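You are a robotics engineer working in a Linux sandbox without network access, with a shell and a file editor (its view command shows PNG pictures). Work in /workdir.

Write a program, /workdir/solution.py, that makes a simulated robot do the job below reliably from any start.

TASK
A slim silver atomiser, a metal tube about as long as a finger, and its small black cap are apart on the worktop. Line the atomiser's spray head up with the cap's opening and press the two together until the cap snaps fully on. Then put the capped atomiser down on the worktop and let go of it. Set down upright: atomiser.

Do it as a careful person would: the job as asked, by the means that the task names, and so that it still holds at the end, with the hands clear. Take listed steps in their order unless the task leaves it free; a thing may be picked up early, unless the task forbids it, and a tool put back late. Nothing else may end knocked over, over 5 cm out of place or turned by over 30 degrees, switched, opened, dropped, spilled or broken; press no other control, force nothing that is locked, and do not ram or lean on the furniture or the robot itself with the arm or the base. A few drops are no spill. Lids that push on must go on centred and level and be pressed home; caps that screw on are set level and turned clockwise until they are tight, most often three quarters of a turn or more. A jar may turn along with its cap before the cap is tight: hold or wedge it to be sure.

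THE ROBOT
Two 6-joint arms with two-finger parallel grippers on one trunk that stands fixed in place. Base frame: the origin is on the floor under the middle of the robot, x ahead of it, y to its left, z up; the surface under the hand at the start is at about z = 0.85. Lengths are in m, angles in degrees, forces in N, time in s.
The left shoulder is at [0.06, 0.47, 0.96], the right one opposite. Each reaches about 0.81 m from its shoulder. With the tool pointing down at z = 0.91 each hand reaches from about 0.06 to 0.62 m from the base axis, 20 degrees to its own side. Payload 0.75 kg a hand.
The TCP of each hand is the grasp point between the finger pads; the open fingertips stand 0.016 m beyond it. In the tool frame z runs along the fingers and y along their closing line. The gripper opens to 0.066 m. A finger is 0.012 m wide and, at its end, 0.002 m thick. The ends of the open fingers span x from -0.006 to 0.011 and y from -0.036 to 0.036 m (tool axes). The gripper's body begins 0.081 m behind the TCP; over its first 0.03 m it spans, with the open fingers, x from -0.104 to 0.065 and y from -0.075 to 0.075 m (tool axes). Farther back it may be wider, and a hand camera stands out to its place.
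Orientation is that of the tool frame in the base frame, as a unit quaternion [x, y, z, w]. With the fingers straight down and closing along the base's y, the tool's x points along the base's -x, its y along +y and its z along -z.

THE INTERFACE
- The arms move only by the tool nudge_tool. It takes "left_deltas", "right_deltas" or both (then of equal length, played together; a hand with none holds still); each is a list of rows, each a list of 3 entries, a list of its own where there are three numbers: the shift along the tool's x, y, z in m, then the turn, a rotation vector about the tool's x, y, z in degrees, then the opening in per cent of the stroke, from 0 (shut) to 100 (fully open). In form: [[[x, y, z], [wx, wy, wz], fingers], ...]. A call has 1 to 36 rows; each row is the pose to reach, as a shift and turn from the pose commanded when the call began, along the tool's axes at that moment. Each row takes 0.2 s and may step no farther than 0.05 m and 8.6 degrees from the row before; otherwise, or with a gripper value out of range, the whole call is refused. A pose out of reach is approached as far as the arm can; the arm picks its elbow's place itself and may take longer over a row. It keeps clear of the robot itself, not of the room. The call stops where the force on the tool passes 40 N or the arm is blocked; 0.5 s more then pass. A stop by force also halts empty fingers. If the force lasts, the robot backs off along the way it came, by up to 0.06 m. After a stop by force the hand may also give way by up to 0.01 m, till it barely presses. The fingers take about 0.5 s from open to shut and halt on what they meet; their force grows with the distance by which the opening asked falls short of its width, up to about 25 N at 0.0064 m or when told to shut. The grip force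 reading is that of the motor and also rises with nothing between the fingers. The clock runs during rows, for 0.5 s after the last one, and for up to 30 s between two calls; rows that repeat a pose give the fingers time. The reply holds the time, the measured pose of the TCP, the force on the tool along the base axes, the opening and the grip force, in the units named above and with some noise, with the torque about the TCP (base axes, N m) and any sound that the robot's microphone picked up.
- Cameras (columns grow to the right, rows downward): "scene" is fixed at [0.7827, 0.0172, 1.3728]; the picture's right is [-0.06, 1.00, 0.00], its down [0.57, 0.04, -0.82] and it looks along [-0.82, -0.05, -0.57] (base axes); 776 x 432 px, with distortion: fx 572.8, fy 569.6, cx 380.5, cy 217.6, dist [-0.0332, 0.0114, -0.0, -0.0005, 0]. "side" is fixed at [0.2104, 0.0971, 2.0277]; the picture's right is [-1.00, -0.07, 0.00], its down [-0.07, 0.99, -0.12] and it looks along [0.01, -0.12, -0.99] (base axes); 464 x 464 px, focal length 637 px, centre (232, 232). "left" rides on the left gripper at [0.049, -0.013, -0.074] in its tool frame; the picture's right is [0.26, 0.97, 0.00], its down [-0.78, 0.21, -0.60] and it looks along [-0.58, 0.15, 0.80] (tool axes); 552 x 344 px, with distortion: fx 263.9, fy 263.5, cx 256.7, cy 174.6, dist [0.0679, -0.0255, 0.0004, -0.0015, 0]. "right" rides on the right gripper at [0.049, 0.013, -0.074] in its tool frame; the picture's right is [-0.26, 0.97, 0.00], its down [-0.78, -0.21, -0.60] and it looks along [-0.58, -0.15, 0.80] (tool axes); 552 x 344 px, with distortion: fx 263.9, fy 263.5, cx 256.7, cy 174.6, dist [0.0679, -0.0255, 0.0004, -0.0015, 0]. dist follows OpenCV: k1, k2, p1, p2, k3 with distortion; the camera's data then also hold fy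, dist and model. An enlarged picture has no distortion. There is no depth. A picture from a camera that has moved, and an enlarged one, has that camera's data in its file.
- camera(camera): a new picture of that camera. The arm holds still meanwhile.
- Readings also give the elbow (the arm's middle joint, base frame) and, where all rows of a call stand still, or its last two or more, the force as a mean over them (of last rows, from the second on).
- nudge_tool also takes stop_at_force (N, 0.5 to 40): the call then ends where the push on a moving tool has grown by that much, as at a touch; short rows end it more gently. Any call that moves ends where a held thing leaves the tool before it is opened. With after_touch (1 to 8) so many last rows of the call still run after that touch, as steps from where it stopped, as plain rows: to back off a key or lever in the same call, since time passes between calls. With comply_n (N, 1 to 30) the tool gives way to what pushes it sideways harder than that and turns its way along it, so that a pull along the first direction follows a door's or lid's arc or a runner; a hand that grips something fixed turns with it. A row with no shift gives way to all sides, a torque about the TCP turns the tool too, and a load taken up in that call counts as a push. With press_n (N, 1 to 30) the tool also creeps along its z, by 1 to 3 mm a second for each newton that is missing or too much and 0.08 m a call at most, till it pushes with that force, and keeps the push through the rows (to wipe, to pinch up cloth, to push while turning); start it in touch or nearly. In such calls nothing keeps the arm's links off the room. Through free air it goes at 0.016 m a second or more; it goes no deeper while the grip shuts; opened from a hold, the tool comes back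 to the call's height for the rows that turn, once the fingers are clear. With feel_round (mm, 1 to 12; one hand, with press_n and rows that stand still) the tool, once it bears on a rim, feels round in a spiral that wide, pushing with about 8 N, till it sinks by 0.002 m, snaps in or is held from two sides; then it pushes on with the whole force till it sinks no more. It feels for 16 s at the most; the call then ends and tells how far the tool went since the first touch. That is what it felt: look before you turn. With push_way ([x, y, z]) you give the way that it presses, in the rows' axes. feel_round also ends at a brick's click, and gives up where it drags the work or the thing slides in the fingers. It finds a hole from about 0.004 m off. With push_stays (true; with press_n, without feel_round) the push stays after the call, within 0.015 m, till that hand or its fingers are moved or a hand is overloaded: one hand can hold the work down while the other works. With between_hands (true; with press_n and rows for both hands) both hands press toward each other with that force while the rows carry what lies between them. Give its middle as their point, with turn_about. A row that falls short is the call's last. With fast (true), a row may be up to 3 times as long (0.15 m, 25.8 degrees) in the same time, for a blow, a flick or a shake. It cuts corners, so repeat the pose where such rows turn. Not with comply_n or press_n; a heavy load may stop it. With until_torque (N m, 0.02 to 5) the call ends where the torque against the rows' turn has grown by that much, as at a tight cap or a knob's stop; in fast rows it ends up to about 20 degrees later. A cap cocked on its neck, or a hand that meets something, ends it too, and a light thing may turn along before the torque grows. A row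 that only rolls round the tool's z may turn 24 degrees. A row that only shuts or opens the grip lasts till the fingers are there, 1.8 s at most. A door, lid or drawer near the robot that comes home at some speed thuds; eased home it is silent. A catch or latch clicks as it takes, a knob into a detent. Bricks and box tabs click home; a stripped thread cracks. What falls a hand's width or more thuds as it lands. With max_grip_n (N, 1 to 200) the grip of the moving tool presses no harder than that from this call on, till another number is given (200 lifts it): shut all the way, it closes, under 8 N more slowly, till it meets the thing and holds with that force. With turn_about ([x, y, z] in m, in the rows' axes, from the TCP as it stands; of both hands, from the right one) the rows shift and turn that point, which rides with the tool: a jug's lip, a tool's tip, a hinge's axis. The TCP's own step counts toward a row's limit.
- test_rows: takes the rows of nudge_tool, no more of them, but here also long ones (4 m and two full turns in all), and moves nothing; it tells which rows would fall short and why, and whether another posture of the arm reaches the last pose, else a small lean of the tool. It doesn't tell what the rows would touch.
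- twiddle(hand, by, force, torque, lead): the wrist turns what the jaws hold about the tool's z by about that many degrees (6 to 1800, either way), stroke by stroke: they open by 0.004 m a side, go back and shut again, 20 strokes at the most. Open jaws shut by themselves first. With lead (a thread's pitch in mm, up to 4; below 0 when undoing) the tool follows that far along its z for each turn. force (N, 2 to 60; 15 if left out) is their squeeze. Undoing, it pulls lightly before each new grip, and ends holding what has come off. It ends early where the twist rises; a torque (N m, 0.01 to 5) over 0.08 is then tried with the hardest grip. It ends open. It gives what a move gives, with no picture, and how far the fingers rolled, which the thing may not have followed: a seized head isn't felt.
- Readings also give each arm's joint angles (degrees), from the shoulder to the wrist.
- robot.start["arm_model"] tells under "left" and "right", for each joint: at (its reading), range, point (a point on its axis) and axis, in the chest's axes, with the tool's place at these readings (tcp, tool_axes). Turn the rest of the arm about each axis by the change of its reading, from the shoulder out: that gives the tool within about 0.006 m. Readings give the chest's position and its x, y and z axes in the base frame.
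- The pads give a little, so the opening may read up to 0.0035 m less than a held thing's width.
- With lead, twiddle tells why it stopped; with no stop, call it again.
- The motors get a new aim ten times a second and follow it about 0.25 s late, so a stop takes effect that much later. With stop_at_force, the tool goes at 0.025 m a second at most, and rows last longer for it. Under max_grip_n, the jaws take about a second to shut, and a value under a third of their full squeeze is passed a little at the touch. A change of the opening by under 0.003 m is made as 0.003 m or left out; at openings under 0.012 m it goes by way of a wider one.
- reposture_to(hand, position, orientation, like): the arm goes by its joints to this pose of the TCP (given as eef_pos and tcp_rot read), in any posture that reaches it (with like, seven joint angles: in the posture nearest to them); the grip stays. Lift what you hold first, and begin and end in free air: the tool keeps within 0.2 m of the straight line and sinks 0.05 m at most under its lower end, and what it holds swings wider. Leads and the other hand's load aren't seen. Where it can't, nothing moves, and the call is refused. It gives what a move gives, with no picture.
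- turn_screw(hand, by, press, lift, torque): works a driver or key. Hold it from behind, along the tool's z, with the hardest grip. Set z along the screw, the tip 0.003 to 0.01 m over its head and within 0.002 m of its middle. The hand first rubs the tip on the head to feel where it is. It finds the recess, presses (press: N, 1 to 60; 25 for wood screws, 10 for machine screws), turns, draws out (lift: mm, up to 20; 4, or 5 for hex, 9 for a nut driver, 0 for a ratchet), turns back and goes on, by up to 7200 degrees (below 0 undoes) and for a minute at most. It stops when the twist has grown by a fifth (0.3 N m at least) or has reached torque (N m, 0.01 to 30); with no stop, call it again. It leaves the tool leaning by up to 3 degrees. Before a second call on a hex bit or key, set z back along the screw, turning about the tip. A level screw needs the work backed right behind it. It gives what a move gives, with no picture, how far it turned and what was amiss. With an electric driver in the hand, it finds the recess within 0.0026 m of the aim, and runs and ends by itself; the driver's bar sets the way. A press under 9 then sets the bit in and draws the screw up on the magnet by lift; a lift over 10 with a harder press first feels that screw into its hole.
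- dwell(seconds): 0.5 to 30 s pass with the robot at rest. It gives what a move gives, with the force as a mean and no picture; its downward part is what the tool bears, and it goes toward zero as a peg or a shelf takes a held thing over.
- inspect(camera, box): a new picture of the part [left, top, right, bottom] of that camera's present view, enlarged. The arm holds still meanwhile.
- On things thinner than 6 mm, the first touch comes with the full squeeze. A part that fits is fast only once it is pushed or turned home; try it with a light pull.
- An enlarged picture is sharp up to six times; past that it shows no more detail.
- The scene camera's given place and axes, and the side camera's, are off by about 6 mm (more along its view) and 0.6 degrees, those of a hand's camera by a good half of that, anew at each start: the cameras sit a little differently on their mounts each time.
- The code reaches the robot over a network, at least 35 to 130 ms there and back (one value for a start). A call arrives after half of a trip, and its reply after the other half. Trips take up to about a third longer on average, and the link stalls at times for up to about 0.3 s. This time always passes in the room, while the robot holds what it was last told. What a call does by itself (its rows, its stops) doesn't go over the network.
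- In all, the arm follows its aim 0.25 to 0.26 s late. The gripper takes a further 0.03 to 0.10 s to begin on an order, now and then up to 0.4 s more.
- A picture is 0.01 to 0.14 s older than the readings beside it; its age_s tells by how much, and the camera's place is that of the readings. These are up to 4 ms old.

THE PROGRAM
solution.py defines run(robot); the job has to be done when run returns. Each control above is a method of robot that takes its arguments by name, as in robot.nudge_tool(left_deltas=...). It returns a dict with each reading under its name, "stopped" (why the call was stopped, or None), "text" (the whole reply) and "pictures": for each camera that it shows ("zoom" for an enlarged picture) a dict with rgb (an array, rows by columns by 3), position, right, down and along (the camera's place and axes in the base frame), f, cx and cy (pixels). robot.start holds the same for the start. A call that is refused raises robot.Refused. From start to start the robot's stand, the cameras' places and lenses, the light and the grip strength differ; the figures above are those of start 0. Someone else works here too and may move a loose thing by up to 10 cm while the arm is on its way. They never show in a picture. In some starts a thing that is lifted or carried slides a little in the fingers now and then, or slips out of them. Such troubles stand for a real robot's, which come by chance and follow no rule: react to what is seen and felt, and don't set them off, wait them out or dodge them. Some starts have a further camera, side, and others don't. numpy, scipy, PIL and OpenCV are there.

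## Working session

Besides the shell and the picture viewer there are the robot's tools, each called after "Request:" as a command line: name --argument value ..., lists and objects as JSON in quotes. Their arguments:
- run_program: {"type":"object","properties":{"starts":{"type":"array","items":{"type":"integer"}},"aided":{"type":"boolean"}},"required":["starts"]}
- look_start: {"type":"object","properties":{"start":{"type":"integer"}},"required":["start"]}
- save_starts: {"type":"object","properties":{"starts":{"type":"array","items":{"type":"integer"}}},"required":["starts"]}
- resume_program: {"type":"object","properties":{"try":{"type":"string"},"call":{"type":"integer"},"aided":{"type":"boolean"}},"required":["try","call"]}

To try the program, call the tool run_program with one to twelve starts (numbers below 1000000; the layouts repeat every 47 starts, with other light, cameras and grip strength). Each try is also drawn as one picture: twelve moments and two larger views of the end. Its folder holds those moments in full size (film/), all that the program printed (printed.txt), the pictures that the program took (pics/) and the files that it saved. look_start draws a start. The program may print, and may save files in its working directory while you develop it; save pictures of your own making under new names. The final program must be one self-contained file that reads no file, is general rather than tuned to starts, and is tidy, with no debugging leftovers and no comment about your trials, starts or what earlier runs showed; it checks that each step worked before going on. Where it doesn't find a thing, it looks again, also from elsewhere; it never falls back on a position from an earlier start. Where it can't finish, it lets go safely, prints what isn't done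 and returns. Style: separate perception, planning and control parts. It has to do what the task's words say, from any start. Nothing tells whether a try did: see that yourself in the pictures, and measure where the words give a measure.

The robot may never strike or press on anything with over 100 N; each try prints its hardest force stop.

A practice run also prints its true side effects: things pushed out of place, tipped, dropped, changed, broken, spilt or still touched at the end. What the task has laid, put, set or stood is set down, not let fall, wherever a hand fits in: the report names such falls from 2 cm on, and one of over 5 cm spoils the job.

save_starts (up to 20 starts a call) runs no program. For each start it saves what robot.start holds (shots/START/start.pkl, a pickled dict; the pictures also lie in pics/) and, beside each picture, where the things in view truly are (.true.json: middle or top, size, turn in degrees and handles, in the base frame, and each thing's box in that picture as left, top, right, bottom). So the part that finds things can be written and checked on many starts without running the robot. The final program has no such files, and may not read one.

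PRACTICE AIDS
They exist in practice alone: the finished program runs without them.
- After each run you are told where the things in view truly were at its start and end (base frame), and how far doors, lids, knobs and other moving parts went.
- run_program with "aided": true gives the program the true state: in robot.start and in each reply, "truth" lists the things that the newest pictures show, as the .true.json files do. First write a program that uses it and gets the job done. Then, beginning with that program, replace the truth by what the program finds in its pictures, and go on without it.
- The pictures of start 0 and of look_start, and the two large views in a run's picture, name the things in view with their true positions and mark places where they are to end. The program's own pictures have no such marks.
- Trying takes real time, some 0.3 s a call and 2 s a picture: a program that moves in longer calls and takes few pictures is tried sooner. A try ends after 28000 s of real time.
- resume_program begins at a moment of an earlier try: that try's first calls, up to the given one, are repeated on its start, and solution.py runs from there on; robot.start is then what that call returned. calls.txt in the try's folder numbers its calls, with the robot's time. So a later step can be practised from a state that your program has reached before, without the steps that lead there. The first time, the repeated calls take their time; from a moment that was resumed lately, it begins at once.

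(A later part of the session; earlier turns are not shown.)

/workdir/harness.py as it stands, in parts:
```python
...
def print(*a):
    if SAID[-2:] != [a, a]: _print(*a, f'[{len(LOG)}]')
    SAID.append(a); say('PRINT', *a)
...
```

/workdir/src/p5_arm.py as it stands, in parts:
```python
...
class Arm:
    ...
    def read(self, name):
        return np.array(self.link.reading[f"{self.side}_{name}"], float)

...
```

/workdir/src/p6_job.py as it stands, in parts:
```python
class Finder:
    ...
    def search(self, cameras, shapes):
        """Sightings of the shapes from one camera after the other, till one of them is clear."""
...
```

```bash
cd /workdir && python vw.py 033_start17:25,27,73,75 && cat src/p1_fit.py
```

```text
# ===================================================================================== perception

# How much of a fitted outline must lie on edges.
FAINTLY_SEEN, SEEN, CLEARLY_SEEN = 0.17, 0.3, 0.37


def is_clear(part):
    """Whether a part found in a search can hardly be something else. Black things show sharper edges."""
    return part.score > SEEN + 0.12 * part.shape.black


class View:
    """A picture with its camera, and the fingers that may be in the way."""

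    def __init__(self, picture, frame=None, fingers=None):
        self.fingers = fingers
        self.rgb = np.ascontiguousarray(picture["rgb"])
        self.frame = frame or self.given_frame(picture)
        self.focal = np.array([picture["f"], picture.get("fy", picture["f"])], float)
        self.centre = np.array([picture["cx"], picture["cy"]], float)
        self.dist = [float(k) for k in picture.get("dist", [0] * 5)]
        self.size = np.array(self.rgb.shape[1::-1])

    @staticmethod
    def given_frame(picture):
        axes = np.array([picture["right"], picture["down"], picture["along"]], float).T
        return Frame(np.array(picture["position"], float), Rotation.from_matrix(axes).as_matrix())

    def pixels(self, x, y, z):
        """Columns and rows of points given in the camera's frame."""
        z = np.maximum(z, 0.005)
        x, y = x / z, y / z
        if any(self.dist):
            k1, k2, p1, p2 = self.dist[:4]
            r2 = np.minimum(x * x + y * y, 2.0)
            scale = 1 + r2 * (k1 + k2 * r2) + 2 * (p1 * y + p2 * x)
            x, y = x * scale + p2 * r2, y * scale + p1 * r2
        return x * float(self.focal[0]) + float(self.centre[0]), y * float(self.focal[1]) + float(self.centre[1])

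    def project(self, points):
        local = (np.asarray(points) - self.frame.p) @ self.frame.R
        return np.stack(self.pixels(local[..., 0], local[..., 1], local[..., 2]), axis=-1)

    def shows(self, points, margin=0):
        uv = self.project(points)
        ahead = (np.asarray(points) - self.frame.p) @ self.frame.R[:, 2] > 0.01
        return ahead & np.all((uv >= margin) & (uv <= self.size - 1 - margin), axis=-1)

    def in_sight(self, points, margin):
        """Which points show and are not behind the fingers, grown by the margin."""
        shown = self.shows(points, 3)
        return shown & ~self.fingers.cover(points, self.frame.p, margin) if self.fingers else shown

    def greys(self, points):
        """The brightness at those of the points that are in sight."""
        points = np.asarray(points)
        columns, rows = np.rint(self.project(points[self.in_sight(points, 0.5 * MM)])).astype(int).T
        return self.rgb[rows, columns].mean(axis=1)

    def scale_at(self, point):
        """Pixels per metre."""
        return self.focal[0] / max((point - self.frame.p) @ self.frame.R[:, 2], 0.02)


class EdgeMap:
    """For each direction, how clearly a sharp edge with that normal runs through each pixel (0 to 1).

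    Faint edges count almost as much as strong ones, soft shading does not count. With dark_inside,
    only edges count that get brighter along the normal.
    """

    BINS = 12

    def __init__(self, view, box, dark_inside):
        low = np.clip(np.floor(box[0]), 0, view.size - 16).astype(int)
        high = np.clip(np.ceil(box[1]), low + 16, view.size).astype(int)
        self.low = low
        image = view.rgb[low[1]:high[1], low[0]:high[0]].astype(np.float32)
        grey = image.mean(axis=2)
        colour = np.dstack([grey, 0.5 * (image[..., 0] - image[..., 2])])
        along_normal, against_normal = [], []
        y, x = np.mgrid[-7:8, -7:8].astype(np.float32)
        for angle in np.arange(self.BINS) * np.pi / self.BINS:
            n, t = x * np.cos(angle) + y * np.sin(angle), y * np.cos(angle) - x * np.sin(angle)
            fine, wide = (n * np.exp(-0.5 * (n / s) ** 2 - 0.5 * (t / 2.8) ** 2) for s in (0.9, 2.2))
            fine, wide = (cv2.filter2D(colour, -1, k / np.sum(k * n), borderType=cv2.BORDER_REPLICATE) for k in (fine, wide))
            slope = np.hypot(fine[..., 0], fine[..., 1])
            sharp = np.maximum(slope - 0.8 * np.hypot(wide[..., 0], wide[..., 1]), 0)
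            peak = cv2.dilate(sharp, ((np.abs(n) <= 2.1) & (np.abs(t) <= 0.71)).astype(np.uint8))
            floor = 0.35 + 5 * np.percentile(sharp, 65)
            strength = sharp ** 2 / (peak ** 2 + floor ** 2) * (0.75 + 0.25 * peak / (peak + 4))
            along_normal.append((strength, fine[..., 0] > 0, slope))
        strongest = np.max([slope for _, _, slope in along_normal], axis=0) + 1e-3
        planes = [(s * np.clip(slope / strongest * 2.2 - 0.6, 0, 1), rising) for s, rising, slope in along_normal]
        if dark_inside:
            self.planes = [s * rising for s, rising in planes] + [s * ~rising for s, rising in planes]
        else:
            self.planes = [s for s, _ in planes]
        self.planes = [np.pad(plane.astype(np.float32), 1) for plane in self.planes]
        any_edge = np.max([s for s, _ in planes], axis=0).astype(np.float32)
        clutter = cv2.GaussianBlur(cv2.dilate(any_edge ** 2, None), (0, 0), 1)
        self.clutter = np.pad(np.maximum(clutter - np.percentile(clutter, 60), 0), 1)
        self.spread(0)

    def spread(self, pixels):
        """Widen the edges, so that a rough pose already feels them."""
        planes = self.planes
        if pixels:
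            disc = cv2.getStructuringElement(cv2.MORPH_ELLIPSE, (2 * int(pixels / 2 + 0.5) + 1,) * 2)
            planes = [cv2.GaussianBlur(cv2.dilate(plane, disc), (0, 0), pixels / 2) for plane in planes]
            planes = [np.pad(plane[1:-1, 1:-1], 1) for plane in planes]
        self.stack = np.vstack(planes + [self.clutter])

    def sample(self, u, v, normal, any_direction=False):
        height, width = self.planes[0].shape
        index = np.rint(normal * (self.BINS / np.pi)).astype(np.int32) % len(self.planes)
        index = np.where(any_direction, len(self.planes), index)
        u = np.clip(u - float(self.low[0] - 1), 0, width - 1)
        v = np.clip(v - float(self.low[1] - 1), 0, height - 1) + index * height
        return cv2.remap(self.stack, u.astype(np.float32), v.astype(np.float32), cv2.INTER_LINEAR)


def search(edges, merit, dimensions, spreads, population=220, rounds=14):
    """Differential evolution from a unit normal prior, on ever sharper edges. Returns the best vector."""
    rng = np.random.default_rng(0)
    pool = rng.normal(size=(population * 8, dimensions))

    def value_of(x):
        return merit(x) - 0.006 * np.sum(x * x, axis=1)

    for spread in spreads:
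        edges.spread(spread)
        value = value_of(pool)
        keep = np.argsort(-value)[:population]
        pool, value = pool[keep], value[keep]
        for _ in range(rounds if spread else 2 * rounds):
            elite = pool[rng.choice(np.argsort(-value)[:population // (4 if spread else 10)], population)]
            step = rng.uniform(0.3, 0.9, (population, 1))
            trial = pool + step * (pool[rng.permutation(population)] - pool[rng.permutation(population)])
            trial += (elite - pool) * rng.uniform(0, 0.5 if spread else 1.0, (population, 1))
            trial_value = value_of(trial)
            better = trial_value > value
            pool[better], value[better] = trial[better], trial_value[better]
    return pool[np.argmax(value)]


def hidden_by(part, points, eye, margin=-0.15 * MM):
    """Which points the part, grown by the margin, covers from the eye."""
    along = np.r_[np.arange(0.4, 12, 0.6), np.arange(12, 90, 2.0)] * MM
    probes = points[:, None] + unit(eye - points)[:, None] * along[:, None] - part.foot
    height = probes @ part.axis
    radius = np.linalg.norm(probes - height[..., None] * part.axis, axis=-1)
    inside = [(radius < r + margin) & (height > z0 - margin) & (height < z1 + margin) for r, z0, z1 in part.shape.sections]
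    return np.any(inside, axis=(0, 2))


class Outline:
    """Sample points on the visible edges of a part, tied to the side that faces the camera.

    behind is a part that may hide this one, opening adds the edge of the cap's bore, and alone adds
    a band round the part where edges count against it.
    """

    def __init__(self, view, part, behind=None, opening=False, alone=False):
        self.view, eye = view, view.frame.p
        self.rows = self._edge_rows(part, eye, opening)
        points = self.points(part)
        keep = view.in_sight(points, 0.3 * MM) & ~hidden_by(part, points, eye)
        if behind:
            keep &= ~hidden_by(behind, points, eye)
        self.share = self.rows[keep, 5].sum() / self.rows[:, 5].sum()
        self.rows = self.rows[keep]
        self.total = self.rows[:, 5].sum()
        if alone:
            self.rows = np.vstack([self.rows, self._band_rows(part)])

    @staticmethod
    def _edge_rows(part, eye, opening):
        """Rows of radius, height, way round (-1 to 1 on the near side, up to 3 on the far), on an arc, outward, weight.

        The near rim of a black face shows only at a grazing angle, where the face shines.
        """
        sections, rows = part.shape.sections, []
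        broadside = min(np.sin(angle_between(eye - part.middle, part.axis)) / 0.6, 1)
        for i, (r, z0, z1) in enumerate(sections):
            count = int(np.clip((z1 - z0) / (1.1 * MM), 6, 28))
            weight = broadside * (8 if part.shape.black else 4.5) * ((z1 - z0) / (12 * MM)) ** 0.35 / count
            for z in z0 + (np.arange(count) + 0.5) / count * (z1 - z0):
                rows += [(r, z, side, 0, side, weight) for side in (-1, 1)]
            for z, outward, neighbour in ((z0, -1, i - 1), (z1, 1, i + 1)):
                beyond = sections[neighbour][0] if 0 <= neighbour < len(sections) else 0
                if beyond > r or (beyond == r and outward < 0):
                    continue
                facing = unit(eye - part.at(z)) @ part.axis * outward
                if facing <= 0 or beyond == r:
                    near, far = 0.6, 0
                elif part.shape.black:
                    near, far = (0.45, 0.45) if facing < 0.3 else (0, 0.6)
                else:
                    near, far = 0.3, 0.6
                for k in np.linspace(-0.85, 0.85, 11):
                    rows += [(r, z, k, 1, outward, near), (r, z, 2 + k, 1, outward, far)]
                    if opening and outward < 0 and far:
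                        rows += [(BORE, z, k, 1, 1, 0.5), (BORE, z, 2 + k, 1, -1, 0.5)]
        return np.array([row for row in rows if row[5]], np.float32)

    def _band_rows(self, part):
        eye, inner = self.view.frame.p, max(0.7 * MM, 3.5 / self.view.scale_at(part.middle))
        rows = np.array([(r, z, side, 0, side, -1 if 0 < z < min(SHOULDER, part.length) else -2.5)
                         for r in np.arange(0.9, 14, 1.5) * MM for side in (-1, 1)
                         for z in np.arange(-0.021, part.length + 0.021, 2.5 * MM) + r / 3], np.float32)
        points = self.points(part, rows)
        beyond = points + 0.03 * unit(points - eye)
        in_band = hidden_by(part, beyond, eye, inner + 3.5 * MM) & ~hidden_by(part, beyond, eye, inner)
        rows = rows[in_band & self.view.in_sight(points, 2 * MM)]
        rows[:, 5] *= 1.5 * self.total / max(-rows[:, 5].sum(), 1)
        return rows

    def _local(self, foot, axis, rows):
        """Points, their tangents and outward directions in the camera's frame, each (3, poses, samples)."""
        camera = self.view.frame
        foot, axis = ((foot - camera.p) @ camera.R).astype(np.float32), (axis @ camera.R).astype(np.float32)
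        toward = axis * np.sum(foot * axis, axis=1, keepdims=True) - foot
        distance = np.linalg.norm(toward, axis=1, keepdims=True)
        toward /= distance
        across = np.cross(axis, toward)
        foot, axis, toward, across = (v.T[:, :, None] for v in (foot, axis, toward, across))
        r, z, k, on_arc, outward, _ = rows.T
        limb = np.arccos(np.minimum(r / distance, 0.95))
        angle = np.where(k > 1, np.float32(np.pi) + (k - 2) * (np.float32(np.pi) - limb), k * limb)
        cos, sin = np.cos(angle), np.sin(angle)
        radial = cos * toward + sin * across
        tangent = np.where(on_arc > 0, (cos * across - sin * toward) * np.where(k > 1, outward, -outward), axis * outward)
        return foot + z * axis + r * radial, tangent

    def points(self, part, rows=None):
        local = self._local(part.foot[None], part.axis[None], self.rows if rows is None else rows)[0]
        return self.view.frame.place(local[:, 0].T)

    def support(self, edges, foot, axis):
        """Per pose, the weighted share of the outline that lies on edges."""
        (x, y, z), (tx, ty, tz) = self._local(foot, axis, self.rows)
        u, v = self.view.pixels(x, y, z)
        normal = np.arctan2(tx * z - x * tz, y * tz - ty * z)
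        return edges.sample(u, v, normal, self.rows[:, 5] < 0) @ self.rows[:, 5] / self.total


def fit_part(view, guess, shift, lean, pivot=None, **outline_options):
    """The pose near the guess whose outline fits the picture best.

    shift holds up to three displacements, lean up to two changes of the axis; each is one standard
    deviation of the guess's error. The part leans about the height pivot on its axis.
    """
    shift, lean = np.reshape(shift, (-1, 3)), np.reshape(lean, (-1, 3))
    pivot = guess.length / 2 if pivot is None else pivot
    part = guess
    for narrowing in (1.0, 0.25):
        outline = Outline(view, part, **outline_options)
        if outline.share < 0.15:
            return part._replace(score=0.0)
        start = part

        def poses(x):
            axis = unit(start.axis + narrowing * x[:, len(shift):] @ lean)
            return start.at(pivot) + narrowing * x[:, :len(shift)] @ shift - pivot * axis, axis

        if narrowing == 1.0:
            scale = view.scale_at(guess.at(pivot))
            reach = scale * (np.linalg.norm(shift, axis=1).max() + 0.3 * guess.length * np.linalg.norm(lean))
            pixels = view.project(outline.points(part))
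            edges = EdgeMap(view, (pixels.min(axis=0) - 3 * reach - 12, pixels.max(axis=0) + 3 * reach + 12), guess.shape.black)
        widest = np.clip(narrowing * reach / 4, 1.5, 12)
        spreads = [s for s in (widest, widest / 2, widest / 4) if s > 1.2] + [0]
        best = search(edges, lambda x: outline.support(edges, *poses(x)), len(shift) + len(lean), spreads)
        foot, axis = poses(best[None])
        part = Part(guess.shape, foot[0], axis[0], float(outline.support(edges, foot, axis)[0]))
    return part


def weigh_by_tone(view, part):
    """Halves the score of an atomiser whose head end is black although it is bare, or bright although it is capped."""
    across = sight_axes(view, part)[0]
    head = view.greys([part.at(z) + side * across for z in np.linspace(69, 84, 12) * MM for side in np.linspace(-3, 3, 7) * MM])
    if part.shape is CAP or len(head) < 65:
        return part
    is_black = np.percentile(head, 75) < 0.35 * np.percentile(view.rgb.mean(axis=2), 90)
    return part if is_black == (part.shape is CAPPED) else part._replace(score=part.score / 2)


def orient_cap(view, cap):
    """The cap turned the right way round, if one of its ends shows well: the open one is a ring round a darker hole."""
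    near_end = cap if unit(view.frame.p - cap.middle) @ cap.axis < 0 else cap.reversed()
    if unit(near_end.foot - view.frame.p) @ near_end.axis < 0.25 or view.scale_at(cap.middle) < 3 / MM:
        return cap
    hole, ring = (view.greys(near_end.circle(0, radius, 40)) for radius in (BORE / 2, (BORE + RADIUS) / 2))
    if min(len(hole), len(ring)) < 20:
        return cap
    return near_end if np.median(hole) + 2 < 0.45 * np.median(ring) else near_end.reversed()


def fit_resting(view, guess, spread, height_spread, alone):
    """Fit a part that stands or lies on the worktop."""
    if guess.standing:
        lean = np.eye(3)[:2] * 3 * DEG
    else:
        lean = [np.cross(UP, guess.axis) * min(spread / guess.length, 0.3), UP * 2.5 * DEG]
    part = fit_part(view, guess, np.diag([spread, spread, height_spread]), lean, alone=alone)
    return weigh_by_tone(view, part._replace(score=part.score * min(Outline(view, part).share / 0.6, 1)))


def fit_held(view, guess, grip_height, slack):
    """Fit a part between the view's own fingers, where it can only slide and turn in the plane of the pads."""
    closing = view.fingers.tool.R[:, 1]
    across = np.cross(guess.axis, closing)
    shift = [guess.axis * 4 * MM * slack, across * 2.5 * MM * slack, closing * 0.5 * MM]
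    return fit_part(view, guess, shift, [across * 5 * DEG * slack, closing * 0.7 * DEG], grip_height)


def sight_axes(view, part):
    """Directions at a part's top: across it in the picture, along it in the picture, and away from the eye."""
    away = unit(part.top - view.frame.p)
    sideways = unit(np.cross(away, part.axis))
    return np.array([sideways, np.cross(sideways, away), away])


def fit_upright(view, guess, spread, pivot, **outline_options):
    """Fit a part that the other hand holds about upright. Its depth is the least certain."""
    shift = sight_axes(view, guess) * [[spread], [spread], [1.5 * spread]]
    return fit_part(view, guess, shift, np.eye(3)[:2] * 3 * DEG, pivot, **outline_options)


def weighted_mean(estimates):
    """Fuses (vector, three directions, the standard deviations along them) into one vector."""
    weights = [directions.T @ np.diag(np.power(deviations, -2.0)) @ directions for _, directions, deviations in estimates]
    return np.linalg.solve(sum(weights), sum(weight @ vector for weight, (vector, _, _) in zip(weights, estimates)))


# Tube and cap in one arm's readings, with the errors of the cap's offset and lean along three directions.
Sighting = namedtuple("Sighting", "tube cap directions offset_errors lean_errors")


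def sighting_in(view, tube, cap, lean_error):
    """A view is exact sideways and vague in depth, so two views from different sides complete each other."""
    return Sighting(tube, cap, sight_axes(view, tube), np.array([0.2, 0.8, 4]) * MM, np.array([lean_error, 3 * DEG, 3 * DEG]))


def tube_under(cap, sightings):
    """Where the tube is, given where the cap is and how the sightings show the two to each other."""
    offsets, axes = [], []
    for seen in sightings:
        upright = turn_onto(seen.tube.axis, UP)
        directions = seen.directions @ upright.T
        offsets.append((upright @ (seen.cap.foot - seen.tube.top), directions, seen.offset_errors))
        axes.append((upright @ seen.cap.axis, directions, seen.lean_errors))
    axis = turn_onto(unit(weighted_mean(axes)), UP) @ cap.axis
    top = cap.foot - turn_onto(UP, axis) @ weighted_mean(offsets)
    return Part(TUBE, top - TUBE_LENGTH * axis, axis)
```

View /workdir/m.png

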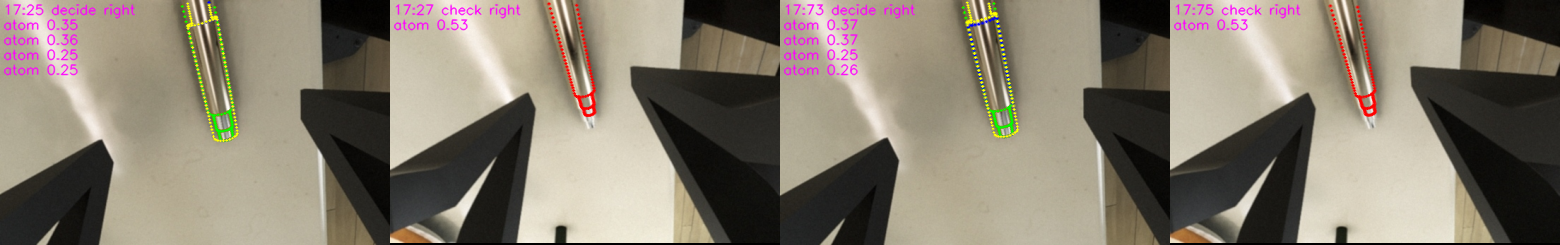

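```bash
cd /workdir && python vw.py W780 033_start17:25,27 && cat src/p4_plan.py && cat vw.py
```

```text
# ======================================================================================= planning

class Kinematics:
    """One arm's chain of six joints."""

    JOINTS = [0, 1, 3, 4, 5, 6]

    def __init__(self, start, side):
        model = start["arm_model"][side]
        chest = Frame(np.array(start["chest position"], float), np.array(start["chest axes"], float).T)
        self.zero = np.radians(model["at"])[self.JOINTS]
        self.limits = np.radians(model["range"])[self.JOINTS].T + [[3 * DEG], [-3 * DEG]]
        self.points = chest.place(np.array(model["point"])[self.JOINTS])
        self.axes = unit(np.array(model["axis"])[self.JOINTS] @ chest.R.T)
        self.tool = chest @ Frame(np.array(model["tcp"]), Rotation.from_matrix(np.transpose(model["tool_axes"])).as_matrix())
        self.shoulder = self.points[1]
        self.side = np.sign(self.shoulder[1])

    def chain(self, joints):
        """The tool's frame and its Jacobian."""
        link, points, axes = Frame(np.zeros(3), np.eye(3)), [], []
        for point, axis, angle in zip(self.points, self.axes, joints - self.zero):
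            points.append(link.place(point))
            axes.append(link.R @ axis)
            rotation = turn(axis * angle)
            link = link @ Frame(point - rotation @ point, rotation)
        tool = link @ self.tool
        return tool, np.vstack([np.cross(axes, tool.p - np.array(points)).T, np.transpose(axes)])

    def pose(self, joints):
        return self.chain(joints)[0]

    def approach(self, frame, joints, rounds=40):
        """The joint angles, found from the given ones, that come nearest to the frame, and the distance left."""
        weights = np.array([1, 1, 1, 0.2, 0.2, 0.2])
        for _ in range(rounds):
            tool, jacobian = self.chain(joints)
            error = weights * np.r_[frame.p - tool.p, rotvec(frame.R @ tool.R.T)]
            if error @ error < 1e-11:
                break
            jacobian = weights[:, None] * jacobian
            damping = (1e-6 + 0.05 * error @ error) * np.eye(6)
            joints = np.clip(joints + np.linalg.solve(jacobian.T @ jacobian + damping, jacobian.T @ error), *self.limits)
        return joints, np.linalg.norm(error)

    def posture(self, frame):
        """Joint angles that reach the frame with the elbow up and bent and the wrist bent forward, or None.

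        Between two such postures the wrist never straightens, where it would follow rows badly.
        """
        for forearm in (0, 90, -90):
            for roll in (0, 120, -120):
                joints, error = self.approach(frame, np.r_[self.zero[:3], np.radians([forearm, 55, roll])])
                if error < 0.5 * MM and joints[4] > 10 * DEG and joints[2] > 20 * DEG:
                    return joints
        return None

    def reaches(self, *frames):
        return all(self.posture(frame) is not None for frame in frames)

    def bearing(self, point):
        return azimuth(point - self.shoulder)

    def swing(self, start, goal, keeps_clear):
        """A path that turns all joints evenly, with the shoulder raised wherever keeps_clear asks for it."""
        path = []
        for joints in np.linspace(start, goal, int(np.abs(goal - start).max() / (4 * DEG)) + 3)[1:-1]:
            for _ in range(25):
                tool, jacobian = self.chain(joints)
                if keeps_clear(tool):
                    break
                joints[1] += np.sign(jacobian[2, 1]) * DEG
            path.append(joints)
        return path + [goal]


class Hull:
    """A hand with its camera as boxes in the tool's frame."""

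    BODY = np.array([[[-104, -24, -130], [-55, 24, -88]], [[-60, -18, -125], [-15, 18, -100]], [[-25, -75, -111], [25, 75, -81]],
                     [[25, -30, -111], [65, 30, -81]], [[-25, -30, -220], [25, 30, -111]]]) * MM
    FINGERS = np.array([[[-25, -50, -81], [22, 50, -30]], [[-12, -40, -30], [14, 40, 14]]]) * MM

    def __init__(self, tool, held=None):
        self.tool = tool
        grid = np.reshape(np.meshgrid(*[np.linspace(0, 1, count) for count in (3, 5, 3)]), (3, -1)).T
        self.boxes = np.vstack([self.BODY, self.FINGERS])
        points = [low + grid * (high - low) for low, high in self.boxes]
        self.points = tool.place(np.vstack(points + ([np.linspace(*held.ends, 6)] if held else [])))

    @property
    def height(self):
        return self.points[:, 2].min() - TABLE_Z

    def gap(self, other):
        local = self.tool.inverse().place(other.points)[:, None]
        return distance(local, np.clip(local, self.boxes[:, 0], self.boxes[:, 1])).min()


# Where a held part's axis crosses between the pads, in the tool's frame.
GRIP_POINT = np.array([3, 0, 8]) * MM
# Leaning farther with the camera uppermost, the gripper's body meets the worktop.
MAX_LEAN = 33 * DEG
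# The angle between the hands, seen from above, while they work together.
HANDS_APART = 132 * DEG
# The height on a part's axis that is gripped, the fingers' pitch when it is held upright, and what will still do for each.
Grip = namedtuple("Grip", "height pitch heights pitches")
TUBE_GRIP = Grip(41 * MM, 61 * DEG, (28 * MM, 52 * MM), (51 * DEG, 69 * DEG))
GRIPS = {TUBE: TUBE_GRIP, CAPPED: TUBE_GRIP, CAP: Grip(15.5 * MM, 48 * DEG, (8 * MM, 26 * MM), (32 * DEG, 68 * DEG))}
Layout = namedtuple("Layout", "spot holder_toward capper_toward")


def hand_axes(toward, pitch, roll=0.0):
    """The tool's axes with the fingers leaning by pitch from straight down, toward that azimuth.

    Without roll the hand's camera is on the lower side.
    """
    return Rotation.from_euler("ZYZ", [toward, np.pi - pitch, roll]).as_matrix()


def grip_of(held):
    """The gripped height and the pitch of a part given in the tool's frame."""
    return (GRIP_POINT - held.foot) @ held.axis, np.arctan2(-held.axis[0], -held.axis[2])


def well_held(held):
    grip = GRIPS[held.shape]
    return all(low < value < high for value, (low, high) in zip(grip_of(held), (grip.heights, grip.pitches)))


def at_fingertips(held):
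    """Whether a part has slid so far out that only the corners of the pads hold it."""
    miss = held.at(grip_of(held)[0]) - GRIP_POINT
    return miss[2] > 0 and np.linalg.norm(miss) > 7 * MM


def frame_at(part, axes):
    return Frame(part.at(GRIPS[part.shape].height) - axes @ GRIP_POINT, axes)


def working_grip(part, toward):
    """The tool's frame for taking a resting part so that it can then be held upright."""
    pitch = GRIPS[part.shape].pitch
    if part.standing:
        return frame_at(part, turn_onto(UP, part.axis) @ hand_axes(toward, pitch))
    axes = hand_axes(azimuth(-part.axis), min(np.pi / 2 - pitch, MAX_LEAN), np.pi)
    return frame_at(part, turn_onto(level(part.axis), part.axis) @ axes)


def plain_grip(part, toward, lean):
    """The tool's frame for taking a resting part only to move it. The camera then sees the near end of a lying one."""
    if part.standing:
        return working_grip(part if part.axis[2] > 0 else part.reversed(), toward)
    axes = hand_axes(azimuth(nearest_way(part, toward)), lean)
    return Frame(part.middle - axes @ GRIP_POINT, axes)


def nearest_way(part, toward):
    """Of the two ways along a part, the one nearer to that azimuth."""
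    return part.axis if heading(toward) @ part.axis > 0 else -part.axis


def plan_plain_grip(kinematics, part):
    """The azimuth and the least lean of a plain grip that the arm reaches, or None."""
    if part.standing:
        toward = side_approach(kinematics, part.middle)
    else:
        toward = azimuth(nearest_way(part, kinematics.bearing(part.middle)))
    ways = ((toward, lean) for lean in np.radians([0, 25, 45]))
    return next((way for way in ways if can_take(kinematics, part, plain_grip(part, *way))), None)


def stand_off(part, grip, share=1.0):
    """Where a hand looks at a resting part before it closes in, or a share of the way back to there."""
    camera_uppermost = grip.R[2, 0] > 0.1
    return grip.shifted(share * (0.085 * UP + 0.01 * grip.R[:, 0] if camera_uppermost else -0.09 * grip.R[:, 2]))


def can_take(kinematics, part, grip):
    """Whether the arm reaches the grip and its approach, with the hand's body above and on the arm's side of the part."""
    fingers = grip.R[:, 2]
    from_own_side = fingers[2] < -0.3 and fingers @ heading(kinematics.bearing(part.middle)) > -0.01
    return from_own_side and kinematics.reaches(grip.shifted(-0.015 * UP), stand_off(part, grip))


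def upright_frame(held, foot, axis, toward):
    """The tool's frame that gives a held part this foot and this nearly vertical axis."""
    axes = hand_axes(toward, grip_of(held)[1])
    axes = turn_onto(axes @ held.axis, axis) @ axes
    return Frame(foot - axes @ held.foot, axes)


def lying_frame(held, middle, toward):
    """The tool's frame that lays a held part as flat as the hand allows, its foot toward that azimuth."""
    pitch = grip_of(held)[1]
    if pitch > 0:
        axes = hand_axes(toward, np.clip(np.pi / 2 - pitch, -MAX_LEAN, MAX_LEAN), np.pi)
    else:
        axes = hand_axes(toward, np.clip(np.pi / 2 + pitch, -MAX_LEAN, MAX_LEAN))
    return Frame(middle - axes @ held.middle, axes)


def plan_laying(kinematics, held, taker, spots, obstacle):
    """A frame above one of the spots for laying a held part down, if possible the way that the taker needs it, or None."""
    for aside in np.radians([35, 0, 90, -60, 180]):
        frames = (lying_frame(held, spot + 0.045 * UP, taker.bearing(spot) + taker.side * aside) for spot in spots[::3])
        for frame in islice((frame for frame in frames if Hull(frame, held).gap(obstacle) > 0.05), 10):
            if kinematics.reaches(frame):
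                return frame
    return None


def rank_spots(top_views, parts):
    """For each part, places on the worktop, best first: near that part, with empty worktop all round."""
    bare = np.any([top.bare(parts) for top in top_views], axis=0).astype(np.uint8)
    room = cv2.distanceTransform(bare, cv2.DIST_L2, 5)[::10, ::10].ravel() * TopView.CELL
    spots = top_views[0].places[::10, ::10].reshape(-1, 3) - RADIUS * UP
    return [spots[np.argsort(distance(spots, part.middle) + 2 * np.maximum(0.07 - room, 0))[:300]] for part in parts]


def side_approach(kinematics, point):
    """An azimuth for flat fingers at this point that leaves the wrist well bent."""
    return kinematics.bearing(point) + kinematics.side * 24 * DEG


def room_for_cap(capper, cap):
    """The hulls that the hand passes through as it takes a resting cap."""
    toward = side_approach(capper, cap.middle)
    grips = [plain_grip(cap, toward, 0)]
    if not cap.standing and can_take(capper, cap, working_grip(cap, toward)):
        grips.append(working_grip(cap, toward))
    return [Hull(frame) for grip in grips for frame in (grip, stand_off(cap, grip), grip.shifted(0.06 * UP))]


def leaves_room(hull, room):
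    return all(needed.gap(hull) > 0.035 for needed in room)


def plan_layout(holder, capper, spots, room):
    """Where to hold the tube and from which sides, so that both arms reach it and the room stays free."""
    for spot in spots:
        capper_toward = side_approach(capper, spot)
        layout = Layout(spot, capper_toward + capper.side * HANDS_APART, capper_toward)
        tube = Part(TUBE, spot, UP)
        holding = working_grip(tube, layout.holder_toward)
        capping = working_grip(Part(CAP, tube.top, UP), capper_toward)
        if leaves_room(Hull(holding, holding.inverse() @ tube), room) and holder.reaches(holding) and capper.reaches(capping):
            return layout
    return None


def parking_frame(kinematics):
    return Frame(np.array([0.28, 0.27 * kinematics.side, TABLE_Z + 0.2]), hand_axes(-kinematics.side * 40 * DEG, 15 * DEG))


def lookout_frames(kinematics):
    """Poses from which a hand's camera sees its half of the worktop."""
    places = [(0.26, 0.1), (0.38, 0.1), (0.28, 0.3)]
    axes = hand_axes(-kinematics.side * 35 * DEG, 0)
    return [Frame(np.array([x, y * kinematics.side, TABLE_Z + 0.22]), axes) for x, y in places]
# vw.py run first last [size] : sheet of the pictures with their fits
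from dev import *
def vview(e):
    p=dict(list(e['pictures'].values())[0]);p['rgb']=cv2.imread(f"/workdir/runs/{e['run']}/{e['file']}")[...,::-1].copy()
    return View(p,Frame(*e['frame']) if 'frame' in e else None,handof(e,e['cam']) if e['cam'] in ('left','right') else None)
def overlay(e,i,W):
    v=vview(e);s=W/v.size[0];im=cv2.resize(v.rgb[...,::-1],None,fx=s,fy=s,interpolation=cv2.INTER_AREA if s<1 else cv2.INTER_CUBIC);t=f"{e['run'][4:].replace('start','')}:{i} {e['tag'].split('/')[-1]} {e['cam']}"
    for k,f in enumerate(e['fits']):
        p=partof(f['fit']);o=Outline(v,p,f['behind'] and partof(f['behind']),f['opening']);t+=f"\n{p.shape.name[:4]} {p.score:.2f}"
        if len(o.rows):
            for u in v.project(o.points(p)): cv2.circle(im,tuple(np.round(((u+.5)*s-.5)*16).astype(int).tolist()),14,[(0,0,255),(0,255,0),(255,0,0),(0,255,255)][k%4],-1,cv2.LINE_AA,4)
    return label(im,t)[:int(W*0.63)]
if __name__=='__main__':
    ims=[];W=390
    for a in sys.argv[1:]:
        if a.startswith('W'): W=int(a[1:]);continue
        run,sel=a.split(':');L=loadlog(run if '_' in run else sorted(glob.glob(f'/workdir/runs/*_start{run}'))[-1].split('/')[-1])
        if sel[0].isdigit(): I=[i for r in sel.split(',') for i in range(int(r.split('-')[0]),int(r.split('-')[-1])+1) if i<len(L)]
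        else: I=[i for i,e in enumerate(L) if e['tag'].split('/')[-1] in sel.split(',')]
        ims+=[overlay(L[i],i,W) for i in I if L[i].get('file')]
    sheet(ims[:28],1560//W)
```

View /workdir/m.png

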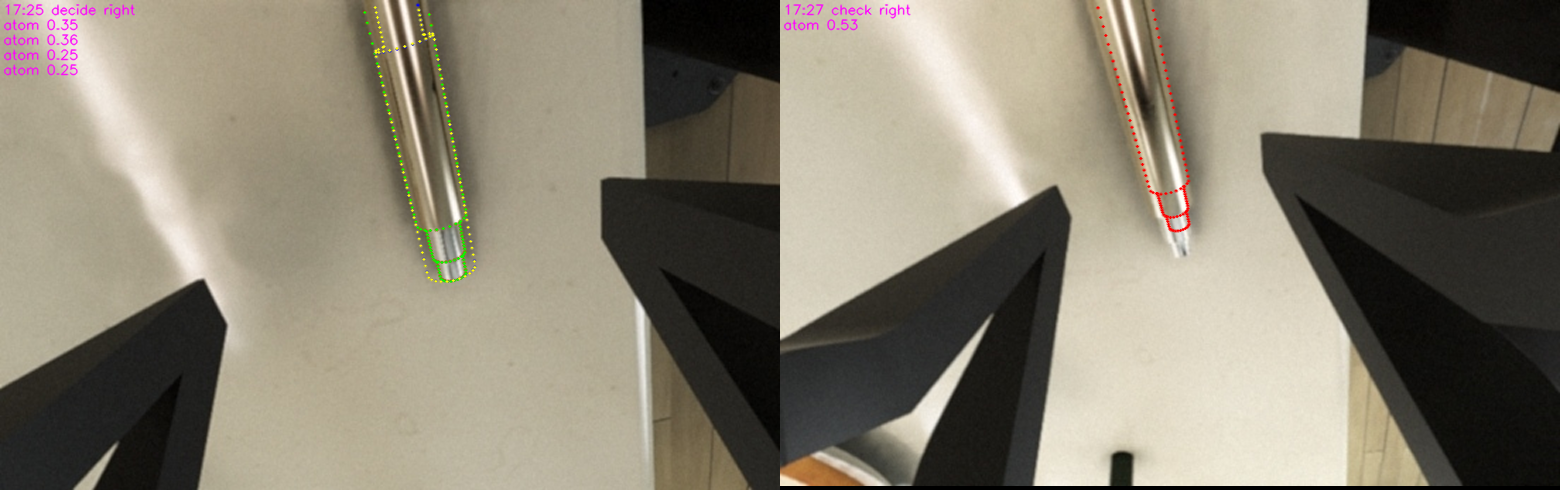

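```bash
cd /workdir && cat > h1.py <<'EOF'
import re,glob,numpy as np
rows=[]
for d in sorted(glob.glob('runs/0[23]*_start*')):
    try: L=open(d+'/trace.txt').read().split('\n')
    except: continue
    zs=[];z=None
    for i,l in enumerate(L):
        m=re.search(r'fit (\w+) +([\d.]+) \[\s*(\S+)\s+(\S+)\s+(\S+)\s*\] \[\s*(\S+)\s+(\S+)\s+(\S+)\s*\]',l)
        if m: zs.append((m.group(1),float(m.group(5).rstrip(']')),float(m.group(2))))
        if 'lower_to_touch/press' in l and 'reach_round_lying' in L[i-1]:
            m=re.search(r'\[\s*(\S+)\s+(\S+)\s+([\d.]+)\s*\]',l)
            nxt=[x for x in L[i+1:i+3] if 'fit' in x]
            rows.append((d[5:],zs[-1][0],zs[-1][1],float(m.group(3)),nxt[0].split('moved')[1][:22] if nxt else None))
a=np.array([(r[2],r[3]) for r in rows])
print(len(rows),'pic z',np.percentile(a[:,0],[0,2,10,50,90,98,100]),'touch',np.percentile(a[:,1],[0,2,10,50,90,98,100]),'diff',np.percentile(a[:,1]-a[:,0],[0,2,10,50,90,98,100]))
for r in rows:
    if r[4] is None or abs(r[2]-857)>7 or r[3]>870 or r[3]<858: print(r)
EOF
python h1.py
```

```text
62 pic z [837.3   837.3   837.9   855.3   858.07  860.678 860.9  ] touch [861.1   861.422 863.41  866.5   868.49  870.478 871.7  ] diff [ 6.5    8.444  9.21  10.35  29.    29.378 29.5  ]
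('031_start27', 'cap', 860.7, 870.4, ' [-3.8 -1.3 -4. ] 0.5')
('031_start27', 'cap', 860.9, 870.5, ' [-0.2 -0.8 -3.9] 0.8')
('032_start27', 'cap', 860.6, 870.2, ' [-3.  -1.3 -3.6] 0.4')
('033_start17', 'atomis', 839.0, 866.5, None)
('033_start17', 'atomis', 839.0, 866.7, None)
('033_start17', 'atomis', 839.0, 868.3, None)
('033_start17', 'atomis', 837.9, 866.6, None)
('033_start17', 'atomis', 837.9, 866.5, None)
('033_start17', 'atomis', 837.9, 866.6, None)
('033_start17', 'atomis', 837.3, 866.4, None)
('033_start17', 'atomis', 837.3, 866.7, None)
('033_start17', 'atomis', 837.3, 866.5, None)
('033_start17', 'atomis', 838.2, 867.2, None)
('033_start17', 'atomis', 838.2, 866.3, None)
('033_start17', 'atomis', 838.2, 866.5, None)
('033_start17', 'atomis', 837.3, 866.8, None)
('033_start17', 'atomis', 837.3, 866.3, None)
('033_start17', 'atomis', 837.3, 866.5, None)
('033_start18', 'atomis', 859.2, 871.7, ' [ 1.9 -0.6 -2.6] 1.5')
```

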